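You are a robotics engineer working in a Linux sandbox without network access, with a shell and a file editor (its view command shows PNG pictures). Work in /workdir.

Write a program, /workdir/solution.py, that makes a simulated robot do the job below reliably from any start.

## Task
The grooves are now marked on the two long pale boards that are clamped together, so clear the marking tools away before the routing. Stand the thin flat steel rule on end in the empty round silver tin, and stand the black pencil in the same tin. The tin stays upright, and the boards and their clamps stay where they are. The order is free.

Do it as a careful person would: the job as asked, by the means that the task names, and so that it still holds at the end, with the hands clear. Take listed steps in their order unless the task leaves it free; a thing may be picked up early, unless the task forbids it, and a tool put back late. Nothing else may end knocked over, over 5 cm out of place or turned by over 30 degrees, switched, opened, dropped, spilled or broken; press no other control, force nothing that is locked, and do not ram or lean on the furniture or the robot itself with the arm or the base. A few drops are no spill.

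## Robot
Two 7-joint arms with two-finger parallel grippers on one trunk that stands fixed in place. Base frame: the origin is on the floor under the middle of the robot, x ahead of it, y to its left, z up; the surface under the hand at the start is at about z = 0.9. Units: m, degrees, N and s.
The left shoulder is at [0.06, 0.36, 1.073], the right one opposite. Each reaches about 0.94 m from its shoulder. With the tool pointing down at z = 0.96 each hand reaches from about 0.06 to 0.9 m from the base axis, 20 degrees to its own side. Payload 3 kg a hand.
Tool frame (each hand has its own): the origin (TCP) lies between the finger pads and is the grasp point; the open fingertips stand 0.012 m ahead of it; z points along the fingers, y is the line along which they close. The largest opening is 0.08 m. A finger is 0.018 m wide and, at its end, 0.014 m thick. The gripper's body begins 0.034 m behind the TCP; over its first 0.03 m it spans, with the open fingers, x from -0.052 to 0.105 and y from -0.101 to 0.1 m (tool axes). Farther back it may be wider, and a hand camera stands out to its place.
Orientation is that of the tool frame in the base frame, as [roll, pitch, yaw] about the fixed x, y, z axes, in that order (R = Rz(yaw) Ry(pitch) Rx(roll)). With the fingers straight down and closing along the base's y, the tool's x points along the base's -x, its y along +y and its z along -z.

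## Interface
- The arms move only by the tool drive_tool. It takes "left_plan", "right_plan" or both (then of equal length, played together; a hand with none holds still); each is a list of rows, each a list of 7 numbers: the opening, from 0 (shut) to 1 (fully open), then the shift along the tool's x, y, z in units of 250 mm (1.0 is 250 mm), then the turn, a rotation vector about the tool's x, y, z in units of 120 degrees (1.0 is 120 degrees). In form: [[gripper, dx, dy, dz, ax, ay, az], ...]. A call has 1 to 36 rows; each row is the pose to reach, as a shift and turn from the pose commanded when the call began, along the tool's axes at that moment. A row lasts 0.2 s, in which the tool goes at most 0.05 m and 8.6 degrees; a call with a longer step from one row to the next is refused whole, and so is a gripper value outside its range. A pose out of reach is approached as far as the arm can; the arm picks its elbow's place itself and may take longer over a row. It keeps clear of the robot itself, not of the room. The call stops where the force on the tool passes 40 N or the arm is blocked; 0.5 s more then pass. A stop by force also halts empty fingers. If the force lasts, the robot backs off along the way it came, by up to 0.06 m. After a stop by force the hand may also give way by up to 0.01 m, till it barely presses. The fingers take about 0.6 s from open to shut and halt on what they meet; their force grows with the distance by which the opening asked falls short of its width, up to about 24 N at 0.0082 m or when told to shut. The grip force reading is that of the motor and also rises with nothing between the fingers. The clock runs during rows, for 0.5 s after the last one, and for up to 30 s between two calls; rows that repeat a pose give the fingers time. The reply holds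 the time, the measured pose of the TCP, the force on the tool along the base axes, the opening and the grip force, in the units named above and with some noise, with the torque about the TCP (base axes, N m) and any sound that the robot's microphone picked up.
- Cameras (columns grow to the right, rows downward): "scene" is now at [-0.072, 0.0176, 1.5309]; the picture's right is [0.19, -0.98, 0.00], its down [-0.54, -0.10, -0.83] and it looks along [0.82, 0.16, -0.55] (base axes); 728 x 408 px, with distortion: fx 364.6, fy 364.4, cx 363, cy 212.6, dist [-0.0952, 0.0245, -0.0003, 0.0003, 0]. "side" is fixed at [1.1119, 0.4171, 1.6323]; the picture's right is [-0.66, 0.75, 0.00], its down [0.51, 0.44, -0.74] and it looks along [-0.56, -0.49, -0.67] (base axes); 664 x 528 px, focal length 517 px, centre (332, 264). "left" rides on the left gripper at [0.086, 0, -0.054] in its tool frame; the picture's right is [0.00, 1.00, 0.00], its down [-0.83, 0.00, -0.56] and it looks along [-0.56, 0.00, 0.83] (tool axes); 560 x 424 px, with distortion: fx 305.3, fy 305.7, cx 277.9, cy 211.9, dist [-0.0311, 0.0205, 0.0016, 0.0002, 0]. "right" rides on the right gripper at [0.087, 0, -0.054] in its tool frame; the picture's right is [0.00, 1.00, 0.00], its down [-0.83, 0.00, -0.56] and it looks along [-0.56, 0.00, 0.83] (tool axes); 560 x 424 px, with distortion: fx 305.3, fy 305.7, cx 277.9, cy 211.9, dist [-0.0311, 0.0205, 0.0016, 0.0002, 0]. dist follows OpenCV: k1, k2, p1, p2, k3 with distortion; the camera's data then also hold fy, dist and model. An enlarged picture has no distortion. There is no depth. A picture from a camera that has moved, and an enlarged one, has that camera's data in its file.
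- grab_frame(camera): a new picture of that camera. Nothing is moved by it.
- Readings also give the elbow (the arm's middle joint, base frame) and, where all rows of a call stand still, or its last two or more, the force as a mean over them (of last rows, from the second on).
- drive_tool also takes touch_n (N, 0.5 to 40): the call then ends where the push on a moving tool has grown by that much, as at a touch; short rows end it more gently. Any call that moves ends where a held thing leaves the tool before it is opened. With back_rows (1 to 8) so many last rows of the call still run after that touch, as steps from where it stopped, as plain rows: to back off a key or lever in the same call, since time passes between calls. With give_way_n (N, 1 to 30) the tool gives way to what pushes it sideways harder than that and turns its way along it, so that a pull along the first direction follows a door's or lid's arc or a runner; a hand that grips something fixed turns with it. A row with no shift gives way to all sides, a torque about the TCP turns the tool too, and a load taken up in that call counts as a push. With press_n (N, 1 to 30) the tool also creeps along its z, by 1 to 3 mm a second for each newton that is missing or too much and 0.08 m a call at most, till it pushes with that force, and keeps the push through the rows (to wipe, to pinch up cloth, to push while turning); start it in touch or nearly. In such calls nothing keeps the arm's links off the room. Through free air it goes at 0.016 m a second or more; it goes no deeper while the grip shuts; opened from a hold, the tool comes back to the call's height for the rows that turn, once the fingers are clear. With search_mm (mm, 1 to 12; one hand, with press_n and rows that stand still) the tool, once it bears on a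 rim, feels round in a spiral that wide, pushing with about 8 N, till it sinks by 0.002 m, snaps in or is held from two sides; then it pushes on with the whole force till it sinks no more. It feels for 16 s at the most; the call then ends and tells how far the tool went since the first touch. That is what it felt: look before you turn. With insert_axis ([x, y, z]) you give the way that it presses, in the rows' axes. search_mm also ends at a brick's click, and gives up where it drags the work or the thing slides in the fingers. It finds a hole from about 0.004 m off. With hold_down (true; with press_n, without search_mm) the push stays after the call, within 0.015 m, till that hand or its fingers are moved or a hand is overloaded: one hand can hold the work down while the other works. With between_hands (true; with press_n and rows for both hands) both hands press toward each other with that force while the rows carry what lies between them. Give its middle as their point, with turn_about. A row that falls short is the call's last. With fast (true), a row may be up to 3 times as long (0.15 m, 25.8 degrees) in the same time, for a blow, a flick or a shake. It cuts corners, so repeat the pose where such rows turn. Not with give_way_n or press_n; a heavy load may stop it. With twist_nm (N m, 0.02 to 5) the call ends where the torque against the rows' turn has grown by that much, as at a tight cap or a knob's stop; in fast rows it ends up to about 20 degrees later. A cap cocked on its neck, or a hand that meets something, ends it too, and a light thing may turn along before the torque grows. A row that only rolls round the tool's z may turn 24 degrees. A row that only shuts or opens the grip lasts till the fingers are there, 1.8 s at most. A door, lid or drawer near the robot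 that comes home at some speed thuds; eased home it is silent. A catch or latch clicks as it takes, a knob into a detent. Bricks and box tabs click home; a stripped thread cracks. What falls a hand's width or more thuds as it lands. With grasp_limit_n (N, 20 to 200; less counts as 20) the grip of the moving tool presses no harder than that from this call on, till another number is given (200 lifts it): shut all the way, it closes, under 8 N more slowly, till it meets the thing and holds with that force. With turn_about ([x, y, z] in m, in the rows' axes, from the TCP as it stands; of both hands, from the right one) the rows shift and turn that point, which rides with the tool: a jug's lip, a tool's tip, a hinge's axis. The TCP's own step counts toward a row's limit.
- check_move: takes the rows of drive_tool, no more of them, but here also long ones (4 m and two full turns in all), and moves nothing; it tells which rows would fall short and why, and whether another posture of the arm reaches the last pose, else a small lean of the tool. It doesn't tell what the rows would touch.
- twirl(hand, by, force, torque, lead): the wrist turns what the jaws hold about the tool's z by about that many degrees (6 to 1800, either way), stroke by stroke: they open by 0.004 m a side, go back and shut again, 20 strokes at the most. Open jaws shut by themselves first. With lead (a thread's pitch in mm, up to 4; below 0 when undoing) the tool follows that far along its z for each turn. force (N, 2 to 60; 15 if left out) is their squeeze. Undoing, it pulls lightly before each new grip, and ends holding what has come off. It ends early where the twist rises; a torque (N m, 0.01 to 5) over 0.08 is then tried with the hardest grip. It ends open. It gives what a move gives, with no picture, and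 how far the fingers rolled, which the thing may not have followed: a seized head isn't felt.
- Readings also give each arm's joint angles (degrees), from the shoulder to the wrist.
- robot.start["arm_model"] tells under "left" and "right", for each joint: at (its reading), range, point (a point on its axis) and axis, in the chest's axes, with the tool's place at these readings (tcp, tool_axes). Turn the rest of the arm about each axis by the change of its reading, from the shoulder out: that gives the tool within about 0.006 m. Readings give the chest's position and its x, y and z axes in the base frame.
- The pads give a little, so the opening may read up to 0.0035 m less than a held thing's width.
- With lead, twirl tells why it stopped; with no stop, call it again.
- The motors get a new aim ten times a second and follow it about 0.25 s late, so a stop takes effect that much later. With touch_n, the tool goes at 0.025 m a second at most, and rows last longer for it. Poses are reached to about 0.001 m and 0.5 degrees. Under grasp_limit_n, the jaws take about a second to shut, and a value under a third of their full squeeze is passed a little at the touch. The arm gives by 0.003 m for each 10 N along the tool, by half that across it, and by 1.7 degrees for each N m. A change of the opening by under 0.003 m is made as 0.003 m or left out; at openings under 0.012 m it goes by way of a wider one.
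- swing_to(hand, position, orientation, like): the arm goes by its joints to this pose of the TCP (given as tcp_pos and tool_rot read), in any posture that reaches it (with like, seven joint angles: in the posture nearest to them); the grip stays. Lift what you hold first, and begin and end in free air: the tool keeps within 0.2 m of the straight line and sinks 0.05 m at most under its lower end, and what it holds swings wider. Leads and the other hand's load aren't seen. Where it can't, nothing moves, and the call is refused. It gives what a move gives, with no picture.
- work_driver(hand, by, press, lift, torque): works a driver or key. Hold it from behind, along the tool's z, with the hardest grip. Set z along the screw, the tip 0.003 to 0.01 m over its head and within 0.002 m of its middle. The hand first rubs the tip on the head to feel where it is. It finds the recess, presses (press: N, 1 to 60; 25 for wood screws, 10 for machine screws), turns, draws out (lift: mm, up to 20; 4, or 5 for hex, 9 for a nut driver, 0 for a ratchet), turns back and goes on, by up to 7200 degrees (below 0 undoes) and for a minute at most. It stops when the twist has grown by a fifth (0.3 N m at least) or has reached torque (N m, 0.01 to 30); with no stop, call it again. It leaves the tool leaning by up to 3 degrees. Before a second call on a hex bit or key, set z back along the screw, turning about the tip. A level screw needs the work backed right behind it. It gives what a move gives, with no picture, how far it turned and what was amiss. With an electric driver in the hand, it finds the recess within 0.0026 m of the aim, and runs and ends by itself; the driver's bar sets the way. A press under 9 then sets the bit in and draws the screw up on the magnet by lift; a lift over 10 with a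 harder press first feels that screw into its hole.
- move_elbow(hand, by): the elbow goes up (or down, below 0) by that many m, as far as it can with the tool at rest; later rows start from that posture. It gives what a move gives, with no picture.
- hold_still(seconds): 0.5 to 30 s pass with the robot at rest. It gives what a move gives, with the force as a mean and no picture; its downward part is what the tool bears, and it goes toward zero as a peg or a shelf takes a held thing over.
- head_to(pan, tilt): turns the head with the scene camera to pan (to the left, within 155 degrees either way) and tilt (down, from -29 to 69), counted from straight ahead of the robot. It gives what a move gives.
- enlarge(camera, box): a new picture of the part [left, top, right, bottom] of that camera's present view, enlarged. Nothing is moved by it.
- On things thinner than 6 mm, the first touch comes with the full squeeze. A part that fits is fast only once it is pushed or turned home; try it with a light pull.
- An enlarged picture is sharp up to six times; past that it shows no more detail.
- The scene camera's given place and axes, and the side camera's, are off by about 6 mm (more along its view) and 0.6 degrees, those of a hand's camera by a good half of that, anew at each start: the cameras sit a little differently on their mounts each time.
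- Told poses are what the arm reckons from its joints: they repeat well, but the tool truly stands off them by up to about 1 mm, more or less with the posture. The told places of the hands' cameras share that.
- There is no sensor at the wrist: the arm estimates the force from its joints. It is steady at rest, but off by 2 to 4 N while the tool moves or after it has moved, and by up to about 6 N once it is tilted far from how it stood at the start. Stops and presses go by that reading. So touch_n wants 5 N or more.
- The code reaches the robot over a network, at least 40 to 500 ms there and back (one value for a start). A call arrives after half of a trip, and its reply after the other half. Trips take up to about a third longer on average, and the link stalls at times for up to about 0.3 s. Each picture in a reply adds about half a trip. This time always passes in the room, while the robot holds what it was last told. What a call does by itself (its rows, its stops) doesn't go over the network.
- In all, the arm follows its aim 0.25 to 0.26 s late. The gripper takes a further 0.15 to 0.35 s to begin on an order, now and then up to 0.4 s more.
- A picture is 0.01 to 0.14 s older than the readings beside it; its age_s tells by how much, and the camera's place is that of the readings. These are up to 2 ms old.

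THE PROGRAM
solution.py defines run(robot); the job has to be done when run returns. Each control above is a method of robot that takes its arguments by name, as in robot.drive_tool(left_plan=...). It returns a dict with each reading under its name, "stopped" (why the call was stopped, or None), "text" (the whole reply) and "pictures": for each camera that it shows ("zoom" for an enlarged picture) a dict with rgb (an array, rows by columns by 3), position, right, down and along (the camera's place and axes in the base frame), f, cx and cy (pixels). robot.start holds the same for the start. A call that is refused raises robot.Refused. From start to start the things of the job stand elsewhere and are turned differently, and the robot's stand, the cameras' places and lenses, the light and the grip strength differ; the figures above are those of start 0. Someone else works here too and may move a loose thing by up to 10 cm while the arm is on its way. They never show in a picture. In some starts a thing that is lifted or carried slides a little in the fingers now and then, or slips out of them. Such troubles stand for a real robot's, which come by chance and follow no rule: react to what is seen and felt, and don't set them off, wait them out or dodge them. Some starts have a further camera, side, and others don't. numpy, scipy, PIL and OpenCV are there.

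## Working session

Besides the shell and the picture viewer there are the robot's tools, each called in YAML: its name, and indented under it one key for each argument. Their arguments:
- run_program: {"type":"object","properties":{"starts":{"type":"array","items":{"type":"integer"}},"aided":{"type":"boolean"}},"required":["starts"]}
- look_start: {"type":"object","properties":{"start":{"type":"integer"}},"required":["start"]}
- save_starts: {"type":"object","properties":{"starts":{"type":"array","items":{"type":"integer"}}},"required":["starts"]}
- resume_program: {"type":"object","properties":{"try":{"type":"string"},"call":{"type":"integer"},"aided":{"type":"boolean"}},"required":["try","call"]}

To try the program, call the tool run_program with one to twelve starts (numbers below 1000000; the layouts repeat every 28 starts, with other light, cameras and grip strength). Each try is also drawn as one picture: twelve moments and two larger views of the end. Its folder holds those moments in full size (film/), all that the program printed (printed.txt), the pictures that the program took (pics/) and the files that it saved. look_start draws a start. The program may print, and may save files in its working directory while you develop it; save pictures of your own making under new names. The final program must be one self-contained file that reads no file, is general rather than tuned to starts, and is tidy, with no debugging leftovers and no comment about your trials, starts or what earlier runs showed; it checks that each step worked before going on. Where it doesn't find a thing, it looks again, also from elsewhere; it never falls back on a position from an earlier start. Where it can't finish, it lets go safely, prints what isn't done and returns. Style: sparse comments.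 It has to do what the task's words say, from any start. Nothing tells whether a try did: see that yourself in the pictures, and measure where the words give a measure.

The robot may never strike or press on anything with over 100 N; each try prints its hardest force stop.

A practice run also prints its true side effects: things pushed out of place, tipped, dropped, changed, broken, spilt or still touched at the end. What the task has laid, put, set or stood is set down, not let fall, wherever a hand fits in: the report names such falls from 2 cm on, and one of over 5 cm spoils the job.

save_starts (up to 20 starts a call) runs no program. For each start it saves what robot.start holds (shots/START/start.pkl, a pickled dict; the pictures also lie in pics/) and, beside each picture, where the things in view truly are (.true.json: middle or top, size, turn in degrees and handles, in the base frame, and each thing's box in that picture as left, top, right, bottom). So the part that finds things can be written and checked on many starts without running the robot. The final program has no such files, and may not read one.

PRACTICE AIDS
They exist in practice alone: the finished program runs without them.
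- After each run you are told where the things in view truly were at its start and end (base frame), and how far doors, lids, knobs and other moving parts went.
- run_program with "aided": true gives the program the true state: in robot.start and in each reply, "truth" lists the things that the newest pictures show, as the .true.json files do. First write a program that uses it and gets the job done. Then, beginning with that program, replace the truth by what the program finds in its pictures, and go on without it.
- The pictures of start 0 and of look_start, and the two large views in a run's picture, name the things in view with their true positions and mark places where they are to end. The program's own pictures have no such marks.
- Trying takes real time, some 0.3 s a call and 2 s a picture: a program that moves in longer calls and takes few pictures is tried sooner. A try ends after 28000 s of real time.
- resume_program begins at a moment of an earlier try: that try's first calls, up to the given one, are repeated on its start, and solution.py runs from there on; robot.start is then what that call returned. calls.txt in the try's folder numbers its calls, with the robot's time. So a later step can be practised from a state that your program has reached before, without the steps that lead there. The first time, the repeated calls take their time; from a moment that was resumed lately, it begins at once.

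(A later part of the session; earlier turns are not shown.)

```bash
cd /workdir && cat src/30_find.py && cat t_g2.py
```

```text
def steps(half, step):
    count = round(half / step)
    return np.arange(-count, count + 1) * step


def shifted(image, rows=0.0, columns=0.0):
    """At each cell, the image's value that many rows and columns farther on."""
    return cv2.warpAffine(image, np.float32([[1, 0, -columns], [0, 1, -rows]]), image.shape[::-1],
                          borderMode=cv2.BORDER_REPLICATE)


def averaged(image, rows=1.0, columns=1.0, unseen=0.0):
    """The mean over a window round each cell; cells that are not in view count as `unseen`."""
    return cv2.blur(np.nan_to_num(image, nan=unseen), (int(columns) | 1, int(rows) | 1))


def ramp(values, low, high):
    return ((values - low) / (high - low)).clip(0, 1)


def peak(scores):
    """The highest score, and where it is, counted from the array's middle."""
    index = np.unravel_index(np.nan_to_num(scores, nan=-9).argmax(), scores.shape)
    return scores[index], np.array(index) - np.array(scores.shape) // 2


def lens_error(view):
    """How far the hand's camera sits from its told place, by the outline of the black finger pads."""
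    corners = np.array([[0.0094, 0.002, 0.0094], [0.0094, 0.009, 0.0094], [0.0094, 0.009, -0.0048],
                        [-0.0094, 0.009, -0.0048], [-0.0094, 0.002, -0.0048]]) + [0, view.arm.opening / 2, 0]
    outline = np.linspace(corners[:-1], corners[1:], 10)[1:-1]
    outward = np.array([[0, 0, 1], [0, 1, 0], [0, 1, 0], [-1, 0, 0]])
    image, error = np.log(view.grey), np.zeros(3)
    for half, step in ((0.009, 0.001), (0.0016, 0.0004)):
        offsets = steps(half, step)
        errors = error + combinations(offsets, offsets, 2 * offsets).T @ view.axes @ view.R
        edges = np.array([(outline + gap * outward) * [1, side, 1] for gap in (step, -step) for side in (-1, 1)])
        outer, inner = view.sample(image, view.p + (edges.reshape(2, 1, -1, 3) - errors[:, None]) @ view.R.T)
        scores = np.tanh(np.nan_to_num(outer - inner) / 0.6).mean(1)
        error = errors[scores.argmax()]
    DBG['lens'] = scores.max()
    return error if scores.max() > 0.35 else np.zeros(3)


def find_clamp(view):
    """A first placing of the boards, by the dark clamp on their right end."""
    cell, middle, best = 0.004, np.array([0.5, 0.0, BOARD_TOP]), (0.45, None, None)
    middle[1] = view.at_height(view.position + view.axes[2], BOARD_TOP)[1]
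    a, b = np.meshgrid(steps(0.13, cell), steps(0.14, cell), indexing="ij")
    shape = np.any([(a0 <= a) & (a <= a1) & (b0 <= b) & (b <= b1) for a0, a1, b0, b1, _ in Bench.FIXTURES[1:6]], 0)
    shape = shape.astype(np.float32)
    for along in heading(np.arange(55, 126, 2.5)):
        across = np.cross(along, UP)
        light = view.patch(view.light, middle, cell * along, cell * across, 110, 90)
        dark = np.nan_to_num(ramp(light, -0.3, -1.1), nan=0.1)
        likeness, depth = (cv2.matchTemplate(dark, shape, way) for way in (cv2.TM_CCOEFF_NORMED, cv2.TM_CCOEFF))
        score, (i, j) = peak(np.minimum(likeness, 1.3 * depth / (shape.var() * shape.size)))
        best = max(best, (score, middle + cell * (i * along + j * across), along), key=lambda found: found[0])
    _, origin, along = best
    DBG['clamp'] = best[0]
    return None if origin is None else Bench(origin, along, front=0.0)


def fit_boards(view, rough):
    """The boards placed by their seam and the clamp's bar, and the bench's front edge."""
    def light(bench, a, b, z=BOARD_TOP):
        return view.sample(view.light, bench.point(*np.broadcast_arrays(a, b), z))

    a = np.arange(0.07, 0.26, 0.003)
    turns, offsets = steps(0.09, 0.002), steps(0.025, 0.0004)
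    b = offsets[:, None] + turns[:, None, None] * a
    groove = np.minimum(light(rough, a, b - 0.003), light(rough, a, b + 0.003)) - light(rough, a, b)
    seam, (i, j) = peak(np.nan_to_num(groove.clip(-0.2, 0.2)).mean(-1))
    bench = Bench(rough.point(0.0, j * 0.0004, BOARD_TOP), unit(rough.along + i * 0.002 * rough.across), 0.0)

    a, b = steps(0.025, 0.0004)[:, None], steps(0.052, 0.002)
    rises = [light(bench, a + edge + 0.001 * side, b) - light(bench, a + edge - 0.001 * side, b)
             for edge, side in ((0, 1), (-BAR_WIDTH, -1))]
    bar, (i,) = peak(np.nan_to_num(np.clip(rises, -0.8, 0.8)).mean((0, 2)))
    bench.origin = bench.point(i * 0.0004, 0.0, BOARD_TOP)

    x = bench.origin[0] - 0.2 + steps(0.12, 0.001)
    edge = np.stack(np.broadcast_arrays(x[:, None], bench.origin[1] + steps(0.2, 0.005), BENCH_TOP), -1)
    rise = view.sample(view.light, edge + [0.003, 0, 0]) - view.sample(view.light, edge - [0.003, 0, 0])
    front, (i,) = peak(np.nan_to_num(rise).mean(1))
    bench.front = x[len(x) // 2 + i]
    DBG['boards'] = seam, bar, front
    return bench if seam > 0.06 and bar > 0.25 and front > 0.15 else None


def tin_likeness(view, centre):
    """The best centre for the tin's mouth near this one, and how much it looks like the tin."""
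    def light(points):
        return view.sample(view.light, points)

    ring, pixel = heading(np.arange(0, 360, 5.0)), view.pixel_size(centre)
    blur = max(0.001, pixel / abs(unit(centre - view.position)[2]))
    centres = centre + combinations(*[steps(0.007, 0.0007)] * 2, [0]).T
    rise = np.nan_to_num(light(centres[:, None] + (TIN_BORE + blur) * ring)
                         - light(centres[:, None] + (TIN_BORE - blur) * ring))
    best = rise.clip(-0.7, 0.7).mean(1).argmax()
    centre, rim = centres[best], (rise[best] / 0.25).clip(-1, 1).mean()

    away = bearing(centre - view.position)
    down = np.linspace(0.02, 0.075, 12)[:, None, None] * UP
    wall = light(centre - down + TIN_RADIUS * heading(away + np.arange(130, 231, 10.0)))
    mouth = light(centre + np.multiply.outer([0.008, 0.016, 0.024], ring))
    dark = np.nan_to_num((np.median(np.nan_to_num(wall, nan=5)) - mouth) / 0.4).clip(-1, 1).mean()
    smooth = np.nan_to_num(1 - np.abs(np.diff(wall, axis=0)) / 0.1).clip(0, 1).mean()
    sides = heading(away + np.array([-90.0, 90.0]))
    outline = light(centre - down + (TIN_RADIUS + 0.003) * sides) - light(centre - down + (TIN_RADIUS - 0.003) * sides)
    outline = np.nan_to_num(np.abs(outline) / 0.15).clip(0, 1).mean()
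    return (2 * rim + dark + smooth + outline) / 5, centre


def find_tin(view, near, radius):
    """The tin, by its mouth: a dark disc in a lighter rim, on top of a plain wall."""
    cell, near = 0.003, near * [1, 1, 0] + TIN_RIM * UP
    half = int((radius + 0.045) / cell)
    light = view.patch(view.light, near, cell * heading(0.0), cell * heading(90.0), half, half)
    inside = cv2.GaussianBlur(light, (3, 3), 0)
    rim = np.max([shifted(light, i, j) for i, j in product((-1, 0, 1), repeat=2)], 0)
    scores = np.mean([np.nan_to_num(shifted(rim, *(0.034 * way)) - shifted(inside, *(0.023 * way))).clip(-0.6, 0.6)
                      for way in heading(np.arange(0, 360, 15.0))[:, :2] / cell], 0)
    spots = np.argwhere((scores == ndimage.maximum_filter(scores, 11)) & (scores > 0.1))
    spots = [spot for spot in spots if np.linalg.norm(spot - half) * cell < radius]
    spots.sort(key=lambda spot: -scores[tuple(spot)])
    found = [tin_likeness(view, near + cell * np.append(spot - half, 0)) for spot in spots[:8]]
    DBG['tin'] = sorted(found, key=lambda f: -f[0])
    found = [(score + 0.1 * (np.linalg.norm(centre - near) < 0.01), centre) for score, centre in found]
    score, centre = max(found, key=lambda entry: entry[0], default=(0, None))
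    return Lie(centre, UP) if score > 0.75 else None


def both_ways(image, rows=0.0, columns=0.0):
    return np.array([shifted(image, rows, columns), shifted(image, -rows, -columns)])


def smoothed(image, rows=1.0, columns=1.0):
    return cv2.GaussianBlur(image, (int(columns) | 1, int(rows) | 1), 99)


def run_on(band, half_length, cell):
    """How strongly a band goes on past the two ends."""
    wide = cv2.dilate(averaged(band, 0.02 / cell), np.ones((1, int(0.008 / cell) | 1)))
    return both_ways(wide, (half_length + 0.014) / cell).sum(0)


def pencil_scores(light, blue, cell, pixel, stretch):
    """For each cell of a patch, how well a pencil along the rows fits there: a black band with pale ends."""
    flanks = both_ways(light, 0, (0.001 + (PENCIL.width / 2 + 1.3 * pixel) * stretch) / cell)
    core = smoothed(light, 1, PENCIL.width * stretch / cell - 0.5)
    band = np.tanh(np.maximum(flanks.min(0) - core, 0) / 0.5) * ramp(flanks.max(0), -1.3, -0.8)
    black = band * ramp(smoothed(blue, 0.01 / cell), -0.2, -0.08)
    tips = both_ways(averaged(np.maximum(band, ramp(core, -0.6, -1.2)), 0.012 / cell, unseen=0.4), 0.075 / cell).sum(0)
    return averaged(black, 0.138 / cell, unseen=0.4) - 0.1 * tips - 0.25 * run_on(band, PENCIL.length / 2, cell)


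def rule_scores(light, blue, cell, pixel, stretch):
    """For each cell of a patch, how well the rule along the rows fits there: four edges round blue-grey steel."""
    gap = max(0.001, 0.8 * pixel * stretch, cell / 2) / cell
    sides = np.tanh(np.abs(smoothed(np.subtract(*both_ways(light, 0, gap)), 0.006 / cell)) / 0.25)
    ends = np.tanh(np.abs(smoothed(np.subtract(*both_ways(light, gap)), 1, 0.012 / cell)) / 0.25)
    steel = smoothed(ramp(blue, 0.0, 0.1) * (0.4 + 0.6 * ramp(light, -1.3, -0.9)), 1, 0.012 / cell)
    band = np.sqrt(both_ways(sides, 0, RULE.width / 2 / cell).prod(0)) * (0.25 + 0.75 * steel)
    ends = both_ways(np.nan_to_num(ends, nan=0.3), RULE.length / 2 / cell).sum(0)
    return averaged(band, RULE.length / cell, unseen=0.3) + 0.06 * ends - 0.2 * run_on(band, RULE.length / 2, cell)


def scan(thing, view, centre, axes, cell, reach):
    """The best fits (score, lie) of the thing within reach of a place, one for each of the axes."""
    scores_of = pencil_scores if thing is PENCIL else rule_scores
    half, margins = int(reach / cell), (int(0.125 / cell), int(0.025 / cell))
    outside = np.hypot(*np.meshgrid(*[np.arange(-half, half + 1)] * 2)) > half
    for axis in axes:
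        side = unit(np.cross(UP, axis))
        light, blue = (view.patch(image, centre, cell * axis, cell * side, half + margins[0], half + margins[1])
                       for image in (view.light, view.blue))
        stretch = 1 / np.linalg.norm(np.cross(side, unit(centre - view.position)))
        scores = scores_of(light, blue, cell, view.pixel_size(centre), stretch)
        score, (i, j) = peak(np.where(outside, -9, scores[margins[0]:-margins[0], margins[1]:-margins[1]]))
        yield score, Lie(centre + cell * (i * axis + j * side), axis)


def fit_lying(thing, view, lie, reach, turn):
    """The best fit (score, lie) close to a lie, at its height and slope."""
    for cell, turns in ((0.001, steps(turn, 1.5)), (0.0005, steps(0.9, 0.3))):
        axes = heading(bearing(lie.axis) + turns) * np.hypot(*lie.axis[:2]) + lie.axis * UP
        score, lie = max(scan(thing, view, lie.centre, axes, cell, reach), key=lambda fit: fit[0])
        reach = 0.003
    return score, lie


def find_lying(thing, bench, view, near, radius, lenient=True):
    """The thing as it lies within the radius of a place, or None."""
    middle = near * [1, 1, 0] + (BENCH_TOP + 0.014) * UP
    rough = sorted(scan(thing, view, middle, heading(np.arange(0, 180, 2.5)), 0.002, radius), key=lambda fit: -fit[0])
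    fits = []
    for _ in range(4):
        lie = rough[0][1]
        rough = [fit for fit in rough
                 if np.linalg.norm(fit[1].centre - lie.centre) > 0.03 or abs(fit[1].axis @ lie.axis) < 0.95]
        for z in (BENCH_TOP, BOARD_TOP):
            rest = bench.rest(thing, view.at_height(lie.centre, z + thing.thickness / 2), bearing(lie.axis))
            fits.append(fit_lying(thing, view, Lie(view.at_height(lie.centre, rest.centre[2]), rest.axis), 0.012, 3))
    score, lie = max(fits, key=lambda fit: fit[0])
    DBG['lying'] = sorted(fits, key=lambda f: -f[0])
    least = 0.6 if lenient or radius > 0.2 else 0.7
    return bench.rest(thing, lie.centre, bearing(lie.axis)) if score > least else None


def held_edges(view, grip):
    """The two edges of the held thing, each as two points in the plane where it is thought to be."""
    s = np.linspace(0.02, min(0.105, grip.reach - 0.03), 60)
    y = grip.thing.width / 2 + steps(0.004, 0.0001)
    ends = np.arange(len(y))
    lines = np.linspace(*combinations(ends, ends), len(s)).round().astype(int)
    edges, scores = [], []
    for side in (-1, 1):
        beside = (grip.at(s)[:, None] + np.outer(y + gap, [0, side, 0]) for gap in (0.0004, -0.0004))
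        outer, inner = (view.sample(view.grey, view.p + points @ view.R.T) for points in beside)
        rise = np.nan_to_num(outer - inner)
        sharp = rise / np.maximum(np.abs(rise).max(1, keepdims=True), 8)
        fits = sharp[np.arange(len(s))[:, None], lines].mean(0)
        near = lines[:, fits.argmax(), None] + np.arange(-6, 7)
        weights = np.maximum(np.take_along_axis(rise, near.clip(0, len(y) - 1), 1), 0.01) ** 3
        found = y[0] + 0.0001 * (weights * near).sum(1) / weights.sum(1)
        trust = np.minimum(weights.max(1) ** (1 / 3), 15)
        for _ in range(4):
            line = np.polyfit(s, found, 1, w=trust)
            trust = trust / (1 + (np.abs(found - np.polyval(line, s)) / 0.0002) ** 2) ** 0.25
        edges.append(grip.at(s[[0, -1]]) + np.outer(np.polyval(line, s[[0, -1]]), [0, side, 0]))
        scores.append(fits.max())
    return min(scores), np.array(edges)


def measure_grip(view, grip):
    """The grip with the tilt that the thing now has: its edges meet in the picture where it points."""
    lens = (view.position - view.p) @ view.R
    for guess in grip.tilt + np.array([0, 25, 50, -22]):
        for _ in range(2):
            score, edges = held_edges(view, replace(grip, tilt=guess))
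            axis = np.cross(*np.cross(edges[:, 0] - lens, edges[:, 1] - lens))
            change = wrap(np.degrees(np.arctan2(axis[2], axis[0])) - guess, 180)
            guess += change
        DBG['grip'] = score, change, guess, edges[1, :, 1] - edges[0, :, 1]
        if score > 0.4 and abs(change) < 2:
            return replace(grip, tilt=guess)
    return None


def fit_standing(thing, views):
    """The best fit (score, lie) of the thing standing in the tin, by what shows of it outside the mouth.

    The views' places and the lie are counted from the middle of the mouth.
    """
    def disc(step, z):
        points = combinations(steps(0.032, step), steps(0.032, step), [z]).T
        return points[np.hypot(*points.T[:2]) < 0.0325]

    def length_seen(view, edge):
        across = np.cross(axes, unit(view.position))
        share, across = np.linalg.norm(across, axis=1) * spacing, unit(across)
        gap = 0.0005 + view.pixel_size(np.zeros(3))
        half = np.abs((edge * across).sum(-1, keepdims=True)) if thing is RULE else thing.width / 2
        contrast = np.fmin(*(view.sample(view.light, points + side * (half + gap) * across)
                             - view.sample(view.light, points + side * np.maximum(half - gap, 0) * across)
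                             for side in (-1, 1)))
        band = np.tanh(np.maximum(contrast, 0) / 0.3) * ramp(view.sample(view.blue, points), -0.12, -0.02)
        if thing is PENCIL:
            band *= ramp(view.sample(view.light, points), -0.6, -1.2)
        return share * (np.nan_to_num(band[:-2] - 0.3).sum(0) - np.nan_to_num(band[-1]))

    feet, rims = disc(0.008, TIN_FLOOR - TIN_RIM), disc(0.0025, 0.0)
    feet, rims = np.repeat(feet, len(rims), 0), np.tile(rims, (len(feet), 1))
    axes = unit(rims - feet)
    spacing = ((0.157 if thing is PENCIL else 0.15) - np.linalg.norm(rims - feet, axis=1)) / 11
    points = rims + np.multiply.outer(np.arange(14), spacing[:, None] * axes)
    scores = np.max([sum(length_seen(view, thing.width / 2 * unit(np.cross(axes, face))) for view in views)
                     for face in heading(np.arange(0, 180, 15.0 if thing is RULE else 180))], 0)
    best = scores.argmax()
    return scores[best], Lie(feet[best] + thing.length / 2 * axes[best], axes[best])


def find_standing(things, sightings, least):
    """Those of the things that stand in the tin, with their lies, from views and the tin's place in each."""
    views, found = [], {}
    for view, tin in sightings:
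        views.append(copy(view))
        views[-1].position, views[-1].light = view.position - tin, view.light.copy()
        views[-1].blank((TIN_RADIUS + 0.002) * heading(np.arange(0, 360, 10.0)))
    for thing in things:
        score, lie = fit_standing(thing, views)
        DBG[thing.name] = score, lie
        if score > least:
            found[thing] = Lie(lie.centre + sightings[-1][1], lie.axis)
            ends = lie.centre + np.outer([0, 0.55], thing.length * lie.axis)
            for view in views:
                view.blank(np.concatenate([ends + 0.0055 * way for way in (*np.eye(3), *-np.eye(3))]))
    return found


from pt import *
G=pickle.load(open('/tmp/grips.pkl','rb')); rows={'pencil':[],'rule':[]}
for g in G:
    th=PENCIL if g['thing']=='pencil' else RULE
    r=measure_grip(View(g['pic'],g['arm']),Grip(th,g['tilt'],g['pinch'],g['reach'])); s,ch,gu,w=DBG['grip']
    rows[g['thing']].append((np.nan if r is None else r.tilt-g['true'],s,w[0],w[1],g['true']-g['tilt']))
    if r is None or abs(r.tilt-g['true'])>2.5 or abs(g['true']-g['tilt'])>4: print(g['name'],g['thing'],f"{g['tilt']:.1f} true {g['true']:.1f}",r and round(r.tilt,1),f'{s:.2f}',w)
for k,r in rows.items():
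    r=np.array(r); ok=np.abs(r[:,0])<2.5; print(k,len(r),ok.sum()); print(np.percentile(r[ok],[0,2,10,50,90,98,100],axis=0))
```

```bash
cd /workdir && cat src/10_head.py src/20_view.py src/40_bench.py src/50_arm.py
```

```text
"""Stand the black pencil and the steel rule on end in the silver tin.

The pencil is pinched near one end. The rule is too thin to pinch where it lies, so it is slid
under the fingertips until it overhangs an edge. Each is then turned upright and lowered into
the tin while the free hand's camera watches.
"""
from copy import copy
from dataclasses import dataclass, replace
from functools import cache, partial
from itertools import product

import cv2
import numpy as np
from scipy import ndimage
from scipy.sparse.csgraph import dijkstra
from scipy.spatial.distance import cdist
from scipy.spatial.transform import Rotation

UP = np.array([0.0, 0.0, 1.0])
BENCH_TOP = 0.9
BOARD_TOP = BENCH_TOP + 0.02
BOARD_WIDTH = 0.058
BAR_WIDTH = 0.0145
TIN_RADIUS = 0.034
TIN_BORE = 0.032
TIN_RIM = BENCH_TOP + 0.085
TIN_FLOOR = BENCH_TOP + 0.004
FULL_OPENING = 0.08
NARROW = 0.028
FINGER_LEAD = 0.012
OVERHANG = 0.05
HOVER = 0.055


@dataclass(frozen=True)
class Thing:
    name: str
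    length: float
    width: float
    thickness: float
    insets: tuple  # where it may be gripped, from an end, best first
    tilts: tuple  # of the fingers along it, best first
    bite: float  # how far the fingertips must reach past its middle plane
    release: float  # the opening that lets it lean on the tin's rim


PENCIL = Thing("pencil", 0.18, 0.0076, 0.007, (0.037, 0.055, 0.075, 0.02), (20, 30, 10, 0, 38), 0.002, 0.06)
RULE = Thing("rule", 0.152, 0.019, 0.001, (0.023, 0.015, 0.04, 0.055), (30, 20, 10, 0), 0.006, 0.034)


@dataclass
class Lie:
    """Where a thing is: its middle and its long axis."""
    centre: np.ndarray
    axis: np.ndarray


@dataclass
class Grip:
    """How a thing sits in a hand."""
    thing: Thing
    tilt: float  # of its axis, from the tool's x toward its z
    pinch: np.ndarray  # the point of its axis between the pads, in the tool frame
    reach: float  # from there to its far end

    def at(self, distance):
        a = np.radians(self.tilt)
        return self.pinch + np.multiply.outer(distance, [np.cos(a), 0, np.sin(a)])

    def outline(self):
        axis = self.at(self.reach - np.linspace(0, self.thing.length, 13))
        return np.concatenate([axis + [0, side * self.thing.width / 2, 0] for side in (-1, 0, 1)])


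class Retry(Exception):
    """A step did not work; look again and start it over."""


class Slipped(Retry):
    def __init__(self, thing, where):
        super().__init__(f"the {thing.name} slipped out of the fingers")
        self.thing, self.where = thing, where


def unit(v):
    return v / np.linalg.norm(v, axis=-1, keepdims=True)


def heading(degrees):
    a = np.radians(degrees)
    return np.stack([np.cos(a), np.sin(a), np.zeros_like(a)], -1)


def bearing(v):
    return np.degrees(np.arctan2(v[..., 1], v[..., 0]))


def wrap(degrees, period=360):
    return (degrees + period / 2) % period - period / 2


def combinations(*choices):
    """One array for each list of choices, together running through all their combinations."""
    return np.array(list(product(*choices)), float).T


def tool_axes(along, facing, tilt):
    """Tool axes with the camera over `along` and the fingers `tilt` degrees from `facing` toward it."""
    facing = unit(facing - (facing * along).sum(-1, keepdims=True) * along)
    a = np.radians(tilt)[..., None]
    x, z = np.cos(a) * along - np.sin(a) * facing, np.sin(a) * along + np.cos(a) * facing
    return np.stack([x, np.cross(z, x), z], -1)


def place(points, p, R):
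    """Tool-frame points (m, 3) at poses (..., 3), (..., 3, 3), as (..., m, 3)."""
    return points @ np.swapaxes(R, -1, -2) + p[..., None, :]


class View:
    """A picture and the geometry of its camera. The camera's own fingers are blanked out."""

    def __init__(self, picture, arm=None):
        self.arm = arm
        self.position = np.array(picture["position"])
        self.axes = np.array([picture["right"], picture["down"], picture["along"]])
        self.f = picture["f"]
        self.scale = np.array([self.f, picture.get("fy", self.f)])
        self.centre = np.array([picture["cx"], picture["cy"]])
        self.dist = picture.get("dist", np.zeros(5))
        rgb = picture["rgb"].astype(np.float32) + 8
        self.grey = rgb.mean(2)
        # Lightness and blueness, both counted from those of the pale wood.
        self.light = np.log(self.grey / np.percentile(self.grey, 70)).astype(np.float32)
        self.blue = cv2.GaussianBlur(np.log(rgb[..., 2] / rgb[..., 0]), (0, 0), 1.0)
        self.blue -= np.median(self.blue[np.abs(self.light) < 0.2])
        if arm:
            self.p, self.R = arm.p, arm.R
            self.position += arm.R @ arm.lens_error
            for side in (-1, 1):
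                corners = [[x, side * (arm.opening / 2 + y), z] for x in (-0.013, 0.013)
                           for y, z in ((-0.004, 0.015), (0.018, 0.015), (-0.004, -0.04), (0.035, -0.04))]
                self.blank(arm.p + corners @ arm.R.T)

    def blank(self, points):
        hull = cv2.convexHull(self.project(points).round().astype(np.int32))
        self.light[cv2.fillConvexPoly(np.zeros(self.grey.shape, np.uint8), hull, 1) > 0] = np.nan

    def project(self, points):
        local = (points - self.position) @ self.axes.T
        x, y = np.moveaxis(local[..., :2] / np.maximum(local[..., 2:], 1e-3), -1, 0).clip(-1.6, 1.6)
        k1, k2, p1, p2, k3 = self.dist
        r2 = x * x + y * y
        radial = 1 + r2 * (k1 + r2 * (k2 + r2 * k3))
        return self.centre + self.scale * np.stack([x * radial + 2 * p1 * x * y + p2 * (r2 + 2 * x * x),
                                                    y * radial + 2 * p2 * x * y + p1 * (r2 + 2 * y * y)], -1)

    def sample(self, image, points):
        """The image's values at points in the room; NaN where they are not in view."""
        pixels = np.moveaxis(self.project(points)[..., ::-1], -1, 0)
        return ndimage.map_coordinates(image, pixels, order=1, cval=np.nan)

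    def shows(self, points):
        return np.isfinite(self.sample(self.light, points)).all()

    def patch(self, image, origin, u, v, half_u, half_v):
        """The image on the plane origin + i u + j v, for i and j within the halves."""
        i, j = (np.arange(-half - 4.5, half + 12, 8) for half in (half_u, half_v))
        coarse = self.project(origin + i[:, None, None] * u + j[:, None] * v).astype(np.float32)
        pixels = cv2.resize(coarse, None, fx=8, fy=8)[8:2 * half_u + 9, 8:2 * half_v + 9]
        return cv2.remap(image, pixels, None, cv2.INTER_LINEAR, borderValue=np.nan)

    def at_height(self, point, z):
        """The point at this height that the camera sees in the same place."""
        return self.position + (point - self.position) * (z - self.position[2]) / (point[2] - self.position[2])

    def pixel_size(self, point):
        return np.linalg.norm(point - self.position) / self.f

    @staticmethod
    def covers(arm, point):
        """Whether the hand's camera has the point well in view, from a watching distance."""
        x, y, z = (point - arm.p) @ arm.R - arm.lens
        return 0.3 < np.linalg.norm([x, y, z]) < 0.46 and abs(np.degrees(np.arctan2(-x, z)) - 22) < 12 \
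            and abs(y) < 0.3 * z and arm.opening > FULL_OPENING - 0.005


class Bench:
    """What stands on the bench, as upright boxes and discs."""

    # from, to along the boards; from, to across them; height. The origin is the seam's right end.
    FIXTURES = np.array([
        [0.0, 1.016, -BOARD_WIDTH, BOARD_WIDTH, 0.02],  # boards
        [-BAR_WIDTH, 0.0, -0.28, BOARD_WIDTH, 0.0195],  # clamp bar
        [-0.021, 0.062, BOARD_WIDTH, 0.084, 0.031],  # far jaw
        [0.008, 0.062, -0.11, -BOARD_WIDTH, 0.031],  # near jaw
        [-0.045, 0.01, -0.153, -0.082, 0.034],  # clamp body and release lever
        [-0.097, -0.045, -0.15, -0.066, 0.032],  # trigger and handle
        [0.94, 1.13, -0.28, 0.085, 0.034],  # left clamp
        [-0.26, -0.17, 0.168, 0.198, 0.027],  # bench dog
        [-0.9, -0.16, 0.23, 0.9, 0.06],  # case end and offcuts
        [-0.9, -0.215, 0.2, 0.9, 0.23],  # router and bottles
        [-0.9, -0.36, 0.09, 0.2, 0.03],  # sanding blocks
    ])

    def __init__(self, origin, along, front):
        self.origin, self.along, self.across = origin, along, np.cross(along, UP)
        self.front = front
        self.tin = None
        self.standing = {}

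    def point(self, along, across, z):
        return self.origin * [1, 1, 0] + np.multiply.outer(along, self.along) \
            + np.multiply.outer(across, self.across) + z * UP

    def shapes(self, points):
        """Each shape's top and its level distance from the points."""
        offset = points - self.origin
        a, b = offset @ self.along, offset @ self.across
        yield BENCH_TOP, np.maximum(self.front - points[..., 0], 0)
        for a0, a1, b0, b1, height in self.FIXTURES:
            yield BENCH_TOP + height, np.hypot(a - a.clip(a0, a1), b - b.clip(b0, b1))
        if self.tin is not None:
            r = np.linalg.norm((points - self.tin)[..., :2], axis=-1)
            yield TIN_RIM, np.abs(r - r.clip(TIN_BORE, TIN_RADIUS))
        for thing, lie in self.standing.items():
            for s in np.linspace(-0.5, 0.5, 13):
                c = lie.centre + s * thing.length * lie.axis
                r = np.linalg.norm((points - c)[..., :2], axis=-1)
                yield c[2] + 0.005, np.maximum(r - thing.width / 2, 0)

    def height(self, points, margin=0.0):
        top = np.zeros(points.shape[:-1])
        for z, distance in self.shapes(points):
            top = np.where(distance <= margin, np.maximum(top, z), top)
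        return top

    def clearance(self, points, above=0.0):
        """How far each point is from the nearest shape that rises over `above`."""
        room = np.full(points.shape[:-1], np.inf)
        for z, distance in self.shapes(points):
            if z > above:
                room = np.minimum(room, np.maximum(distance, points[..., 2] - z))
        return room

    def rest(self, thing, centre, yaw):
        """The thing at this place and yaw, as it would lie on whatever is under it."""
        s = np.linspace(-0.5, 0.5, 38) * thing.length
        top = np.maximum(self.height(centre + np.outer(s, heading(yaw))), BENCH_TOP)
        slopes = np.linspace(-0.8, 0.8, 161)
        middles = (top - np.outer(slopes, s)).max(1)
        best = (middles + 0.004 * np.abs(slopes)).argmin()
        return Lie(centre * [1, 1, 0] + (middles[best] + thing.thickness / 2) * UP,
                   unit(heading(yaw) + slopes[best] * UP))

    def ledges(self, thing, level):
        """Lies on the top at about this level with one end overhanging; each axis points in from its edge."""
        low, inside = level < (BENCH_TOP + BOARD_TOP) / 2, thing.length / 2 - OVERHANG
        z = (BENCH_TOP if low else BOARD_TOP) + thing.thickness / 2
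        if low:
            return [Lie(np.array([self.front + inside, y, z]), heading(0.0)) for y in np.arange(-0.85, 0.8, 0.05)]
        return [Lie(self.point(inside - BAR_WIDTH, b, z), self.along) for b in (-0.01, 0.015)] \
            + [Lie(self.point(a, side * (BOARD_WIDTH - inside), z), -side * self.across)
               for a in np.arange(0.13, 0.86, 0.06) for side in (-1, 1)]

    def stops(self, lie):
        """Lies on the same top at which a sliding rule may change its course."""
        z = lie.centre[2]
        near = [lie.centre + r * heading(bearing(lie.axis) + a) for a in range(0, 360, 45) for r in (0.04, 0.09)]
        near += [lie.centre + r * heading(bearing(lie.axis)) for r in (-0.15, 0.15)]
        spots = self.point(*combinations(np.arange(-0.7, 0.9, 0.1), [0, *np.arange(-0.13, 0.45, 0.05)]), z)
        return [Lie(c, lie.axis) for c in near] \
            + [Lie(c, axis) for c in [lie.centre, *near, *spots] for axis in (self.along, self.across)
               if abs(self.height(c) - z) < 0.004]

    def stroke_costs(self, lies):
        """What it costs to slide the rule straight from each of the lies to each other."""
        level, cell, corner = lies[0].centre[2], 0.003, np.array([0.1, -1.0])
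        grid = np.stack(np.meshgrid(np.arange(0.1, 1.1, cell), np.arange(-1, 1.1, cell), [level], indexing="ij"), -1)
        top = self.height(grid[:, :, 0], cell / 2)
        free, borne, open_above = (cell * (ndimage.distance_transform_edt(mask) - ndimage.distance_transform_edt(~mask))
                                   for mask in (top < level + 0.002, np.abs(top - level) < 0.004, top < level + 0.04))

        def at(field, points):
            return ndimage.map_coordinates(field, np.moveaxis(points[..., :2] - corner, -1, 0) / cell,
                                           order=1, mode="nearest")

        def room(centre, yaw):
            """The room from low things beside the rule, from a drop under it and from tall things by the hand."""
            line = np.multiply.outer(np.linspace(-1, 1, 11), heading(yaw))
            return np.stack([at(free, centre + 0.069 * line).min(0) - 0.0115, at(borne, centre) - 0.008,
                             at(open_above, centre + 0.07 * line).min(0) - 0.055], -1)

        centres, yaws = np.array([lie.centre for lie in lies]), bearing(np.array([lie.axis for lie in lies]))
        rooms = room(centres, yaws)
        usable = np.flatnonzero((rooms > np.minimum(rooms[0] + 0.01, 0.004)).all(1) | (np.arange(len(lies)) == 0))
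        costs = np.full((len(lies), len(lies)), np.inf)
        s = np.linspace(0, 1, 25)[:, None]
        for i in usable:
            shift, turn = centres[usable] - centres[i], wrap(yaws[usable] - yaws[i], 180)
            rooms_on_way = room(centres[i] + s[..., None] * shift, yaws[i] + s * turn)
            length = np.linalg.norm(shift, axis=1)
            clear = (rooms_on_way > np.minimum(rooms[i] - 0.002, 0.003)).all((0, 2)) & (length < 0.34)
            tight = np.maximum(0.015 - rooms_on_way.min(2), 0).mean(0)
            costs[i, usable] = np.where(clear, 0.4 + 2 * length + np.abs(turn) / 300 + 60 * tight, np.inf)
        return costs


def fingertips(opening):
    """Points on the fingers' ends in the tool frame, as (..., m, 3) for openings (...)."""
    outline = (0, 0.012), (0.007, 0.012), (0.014, 0.012), (0, 0.003), (0.015, 0.003), (0.02, -0.015)
    x, side, y, z = np.array([(x, side, y, z) for x in (-0.009, 0, 0.009) for side in (-1, 1) for y, z in outline]).T
    return np.stack(np.broadcast_arrays(x, side * np.add.outer(opening / 2, y), z), -1)


# Spheres (x, y, z, radius) in the tool frame: palm, sensor box, camera, flange.
HAND = np.array([[0, y, z, 0.02] for y in np.linspace(-0.085, 0.085, 9) for z in (-0.052, -0.09)]
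                + [[-0.037, 0, -0.06, 0.022], [0.09, 0, -0.06, 0.022], [0.055, 0, -0.08, 0.012],
                   [0, 0, -0.13, 0.048], [0, 0, -0.21, 0.052],
                   [-0.05, 0.05, -0.125, 0.025], [-0.05, -0.05, -0.125, 0.025]])
LINK_RADII = np.array([0.062, 0.05, 0.05, 0.06, 0.06, 0.06, 0.08, 0.07, 0.1])
BODY_RADII = np.concatenate([HAND[:, 3], LINK_RADII])


class Arm:
    def __init__(self, robot, name):
        self.robot, self.name = robot, name
        start = robot.start
        model = start["arm_model"][name]
        chest, axes = np.array(start["chest position"]), np.array(start["chest axes"]).T
        self.zero = np.radians(model["at"])
        self.low, self.high = np.radians(model["range"]).T + np.radians([[7], [-7]])
        self.low[3], self.high[3] = np.radians([34, 161])
        self.joints = np.array(model["point"]) @ axes.T + chest
        self.axes = unit(np.array(model["axis"]) @ axes.T)
        self.tcp = axes @ model["tcp"] + chest
        self.tool = Rotation.from_matrix(axes @ np.array(model["tool_axes"]).T).as_matrix()
        self.shoulder = self.joints[0]
        self.side = np.sign(self.shoulder[1])
        self.read(start)
        self.aim = self.p, self.R
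        self.aim_opening = self.opening
        self.lens = self.R.T @ (start["pictures"][name]["position"] - self.p)
        self.lens_error = np.zeros(3)
        self.lens_error = lens_error(View(start["pictures"][name], self))
        self.grip = None
        aside = tool_axes(heading(180 + 20 * self.side), -UP, 0)
        self.parked = self.solve(np.array([[0.33, 0.56 * self.side, 1.24]]), aside[None])[0][0]

    def read(self, reply):
        self.p = np.array(reply[self.name + "_tcp_pos"])
        self.R = Rotation.from_euler("xyz", reply[self.name + "_tool_rot"], degrees=True).as_matrix()
        self.q = np.radians(reply[self.name + "_joint angles"])
        self.opening = reply[self.name + "_opening"]

    def forward(self, q):
        """Tool places and axes, joint places and joint axes for postures (n, 7)."""
        R, t = np.tile(np.eye(3), (len(q), 1, 1)), np.zeros((len(q), 3))
        points, axes = [], []
        for point, axis, angle in zip(self.joints, self.axes, (q - self.zero).T[:, :, None, None]):
            points.append(R @ point + t)
            axes.append(R @ axis)
            K = np.cross(np.eye(3), axis)
            R = R @ (np.eye(3) + np.sin(angle) * K + (1 - np.cos(angle)) * (K @ K))
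            t = points[-1] - R @ point
        return R @ self.tcp + t, R @ self.tool, np.stack(points, 1), np.stack(axes, 1)

    def strain(self, q):
        """How awkward each posture is, and the gradient of that."""
        weight, zone = np.array([0, 0, 1.0, 0, 0.25, 0, 0.05]), 0.35
        off = q - (self.low + self.high) / 2
        over = np.maximum(q - self.high + zone, 0) + np.minimum(q - self.low - zone, 0)
        return (weight * off ** 2 + 12 * over ** 2).sum(1), 2 * weight * off + 24 * over

    def refine(self, q, p, R, rounds=40):
        """Postures near q that reach the poses, and their strain (infinite where none does)."""
        for left in range(rounds, -1, -1):
            tcp, tool, points, axes = self.forward(q)
            turn = Rotation.from_matrix(R @ tool.transpose(0, 2, 1)).as_rotvec()
            error = np.hstack([p - tcp, 0.25 * turn])
            miss = np.linalg.norm(error, axis=1, keepdims=True)
            strain, slope = self.strain(q)
            if not left:
                return q, np.where(miss[:, 0] < 0.001, strain, np.inf)
            J = np.concatenate([np.cross(axes, tcp[:, None] - points), 0.25 * axes], 2).transpose(0, 2, 1)
            ease = np.clip(-0.08 * slope, -0.1, 0.1) * (left > 6)
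            wanted = error / np.maximum(miss / 0.1, 1) - (J @ ease[..., None])[..., 0]
            damped = J @ J.transpose(0, 2, 1) + 1e-4 * np.eye(6)
            step = ease + (J.transpose(0, 2, 1) @ np.linalg.solve(damped, wanted[..., None]))[..., 0]
            step /= np.maximum(np.abs(step).max(1, keepdims=True) / 0.35, 1)
            q = np.clip(q + step, self.low, self.high)

    def solve(self, p, R):
        """The easiest posture for each pose, and its strain."""
        rolls = (-170, -60, 60)
        seeds = np.tile(np.radians([0.0, 0, 0, 100, 0, 70, 0]), (len(rolls), len(p), 1))
        seeds[..., 0] = np.radians(bearing(p - self.shoulder)) * self.axes[0, 2]
        seeds[..., 6] = np.radians(rolls)[:, None]
        q, strain = self.refine(seeds.reshape(-1, 7), np.tile(p, (len(rolls), 1)), np.tile(R, (len(rolls), 1, 1)))
        best = strain.reshape(len(rolls), -1).argmin(0) * len(p) + np.arange(len(p))
        return q[best], strain[best]

    def body(self, q):
        """Centres (n, m, 3) of the spheres with BODY_RADII that cover the hand and arm."""
        p, R, points, axes = self.forward(q)
        shoulder, elbow, wrist = points[:, 0], points[:, 3], points[:, 5]
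        links = [wrist, wrist + 0.07 * axes[:, 5], wrist - 0.07 * axes[:, 5]]
        links += [wrist + s * (elbow - wrist) for s in (0.25, 0.5, 0.75, 1)] + [(elbow + shoulder) / 2, shoulder]
        return np.concatenate([place(HAND[:, :3], p, R), np.stack(links, 1)], 1)

    def is_at(self, q):
        p, R = (v[0] for v in self.forward(q[None])[:2])
        return np.abs(q - self.q).max() < 0.2 and np.linalg.norm(p - self.p) < 0.003 and np.abs(R - self.R).max() < 0.02

    def follow(self, q, path, R):
        """The postures along a path with fixed tool axes."""
        return self.refine(np.tile(q, (len(path), 1)), path, np.tile(R, (len(path), 1, 1)), rounds=14)[0]

    def legs(self, start, end):
        """The swing between two postures, cut into parts that are nearly straight for the tool."""
        p = self.forward(np.linspace(start, end, 13))[0]
        stray = np.linalg.norm(p - np.linspace(p[0], p[-1], len(p)), axis=1).max()
        if stray < 0.13 and p[:, 2].min() > min(p[0, 2], p[-1, 2]) - 0.03:
            return [end]
        return self.legs(start, (start + end) / 2) + self.legs((start + end) / 2, end)

    def unbowed(self, start, end):
        """Postures on the way that keep a long swing from bowing out over the rest of the bench."""
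        q = np.linspace(start, end, 5)
        p, R = self.forward(q)[:2]
        bow = (p - np.linspace(p[0], p[-1], len(p))) * [1, 1, 0]
        if np.linalg.norm(bow, axis=1).max() < 0.08:
            return []
        q, strain = self.refine(q[1:-1], (p - bow)[1:-1], R[1:-1], rounds=14)
        return list(q[np.isfinite(strain)])

    def settle(self, reply, aim):
        self.read(reply)
        reached = np.linalg.norm(self.p - aim[0]) < 0.004 and not reply["stopped"]
        self.aim = aim if reached else (self.p, self.R)
        if self.grip and not self.holds(self.grip.thing):
            thing, self.grip = self.grip.thing, None
            raise Slipped(thing, self.p)
        return reached

    def holds(self, thing):
        return thing.width - 0.004 < self.opening < thing.width + 0.003

    def line(self, p, R=None, step=0.035, openings=None, **guards):
        """Move the tool straight to a pose; tell whether it got there."""
        p0, R0 = self.aim
        R = R0 if R is None else R
        shift, turn = R0.T @ (p - p0), Rotation.from_matrix(R0.T @ R).as_rotvec(degrees=True)
        count = int(np.clip(np.ceil(max(np.linalg.norm(shift) / step, np.linalg.norm(turn) / 6)), 1, 36))
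        openings = [self.aim_opening] * count if openings is None else openings
        rows = [[float(v) for v in (opening / FULL_OPENING, *(s * shift / 0.25), *(s * turn / 120))]
                for s, opening in zip(np.linspace(0, 1, len(openings) + 1)[1:], openings)]
        self.aim_opening = openings[-1]
        return self.settle(self.robot.drive_tool(**{self.name + "_plan": rows}, **guards), (p, R))

    def rise(self, height):
        self.line(self.p + height * UP, self.R, step=0.015)

    def set_opening(self, opening, rows=1):
        start = self.opening if rows > 1 else opening
        self.line(self.aim[0], openings=list(np.linspace(start, opening, rows + 1)[1:].clip(0, FULL_OPENING)))

    def open_wide(self):
        if self.opening < FULL_OPENING - 0.005:
            self.set_opening(FULL_OPENING)

    def swing(self, q):
        p, R = (v[0] for v in self.forward(q[None])[:2])
        angles = Rotation.from_matrix(R).as_euler("xyz", degrees=True)
        try:
            reply = self.robot.swing_to(hand=self.name, position=p.tolist(), orientation=angles.tolist(),
                                        like=np.degrees(q).tolist())
        except self.robot.Refused:
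            if np.abs(q - self.q).max() < 0.2:
                raise Retry(f"the {self.name} arm found no way") from None
            self.swing((self.q + q) / 2)
            return self.swing(q)
        if not self.settle(reply, (p, R)):
            raise Retry(f"the {self.name} arm did not get there")
```

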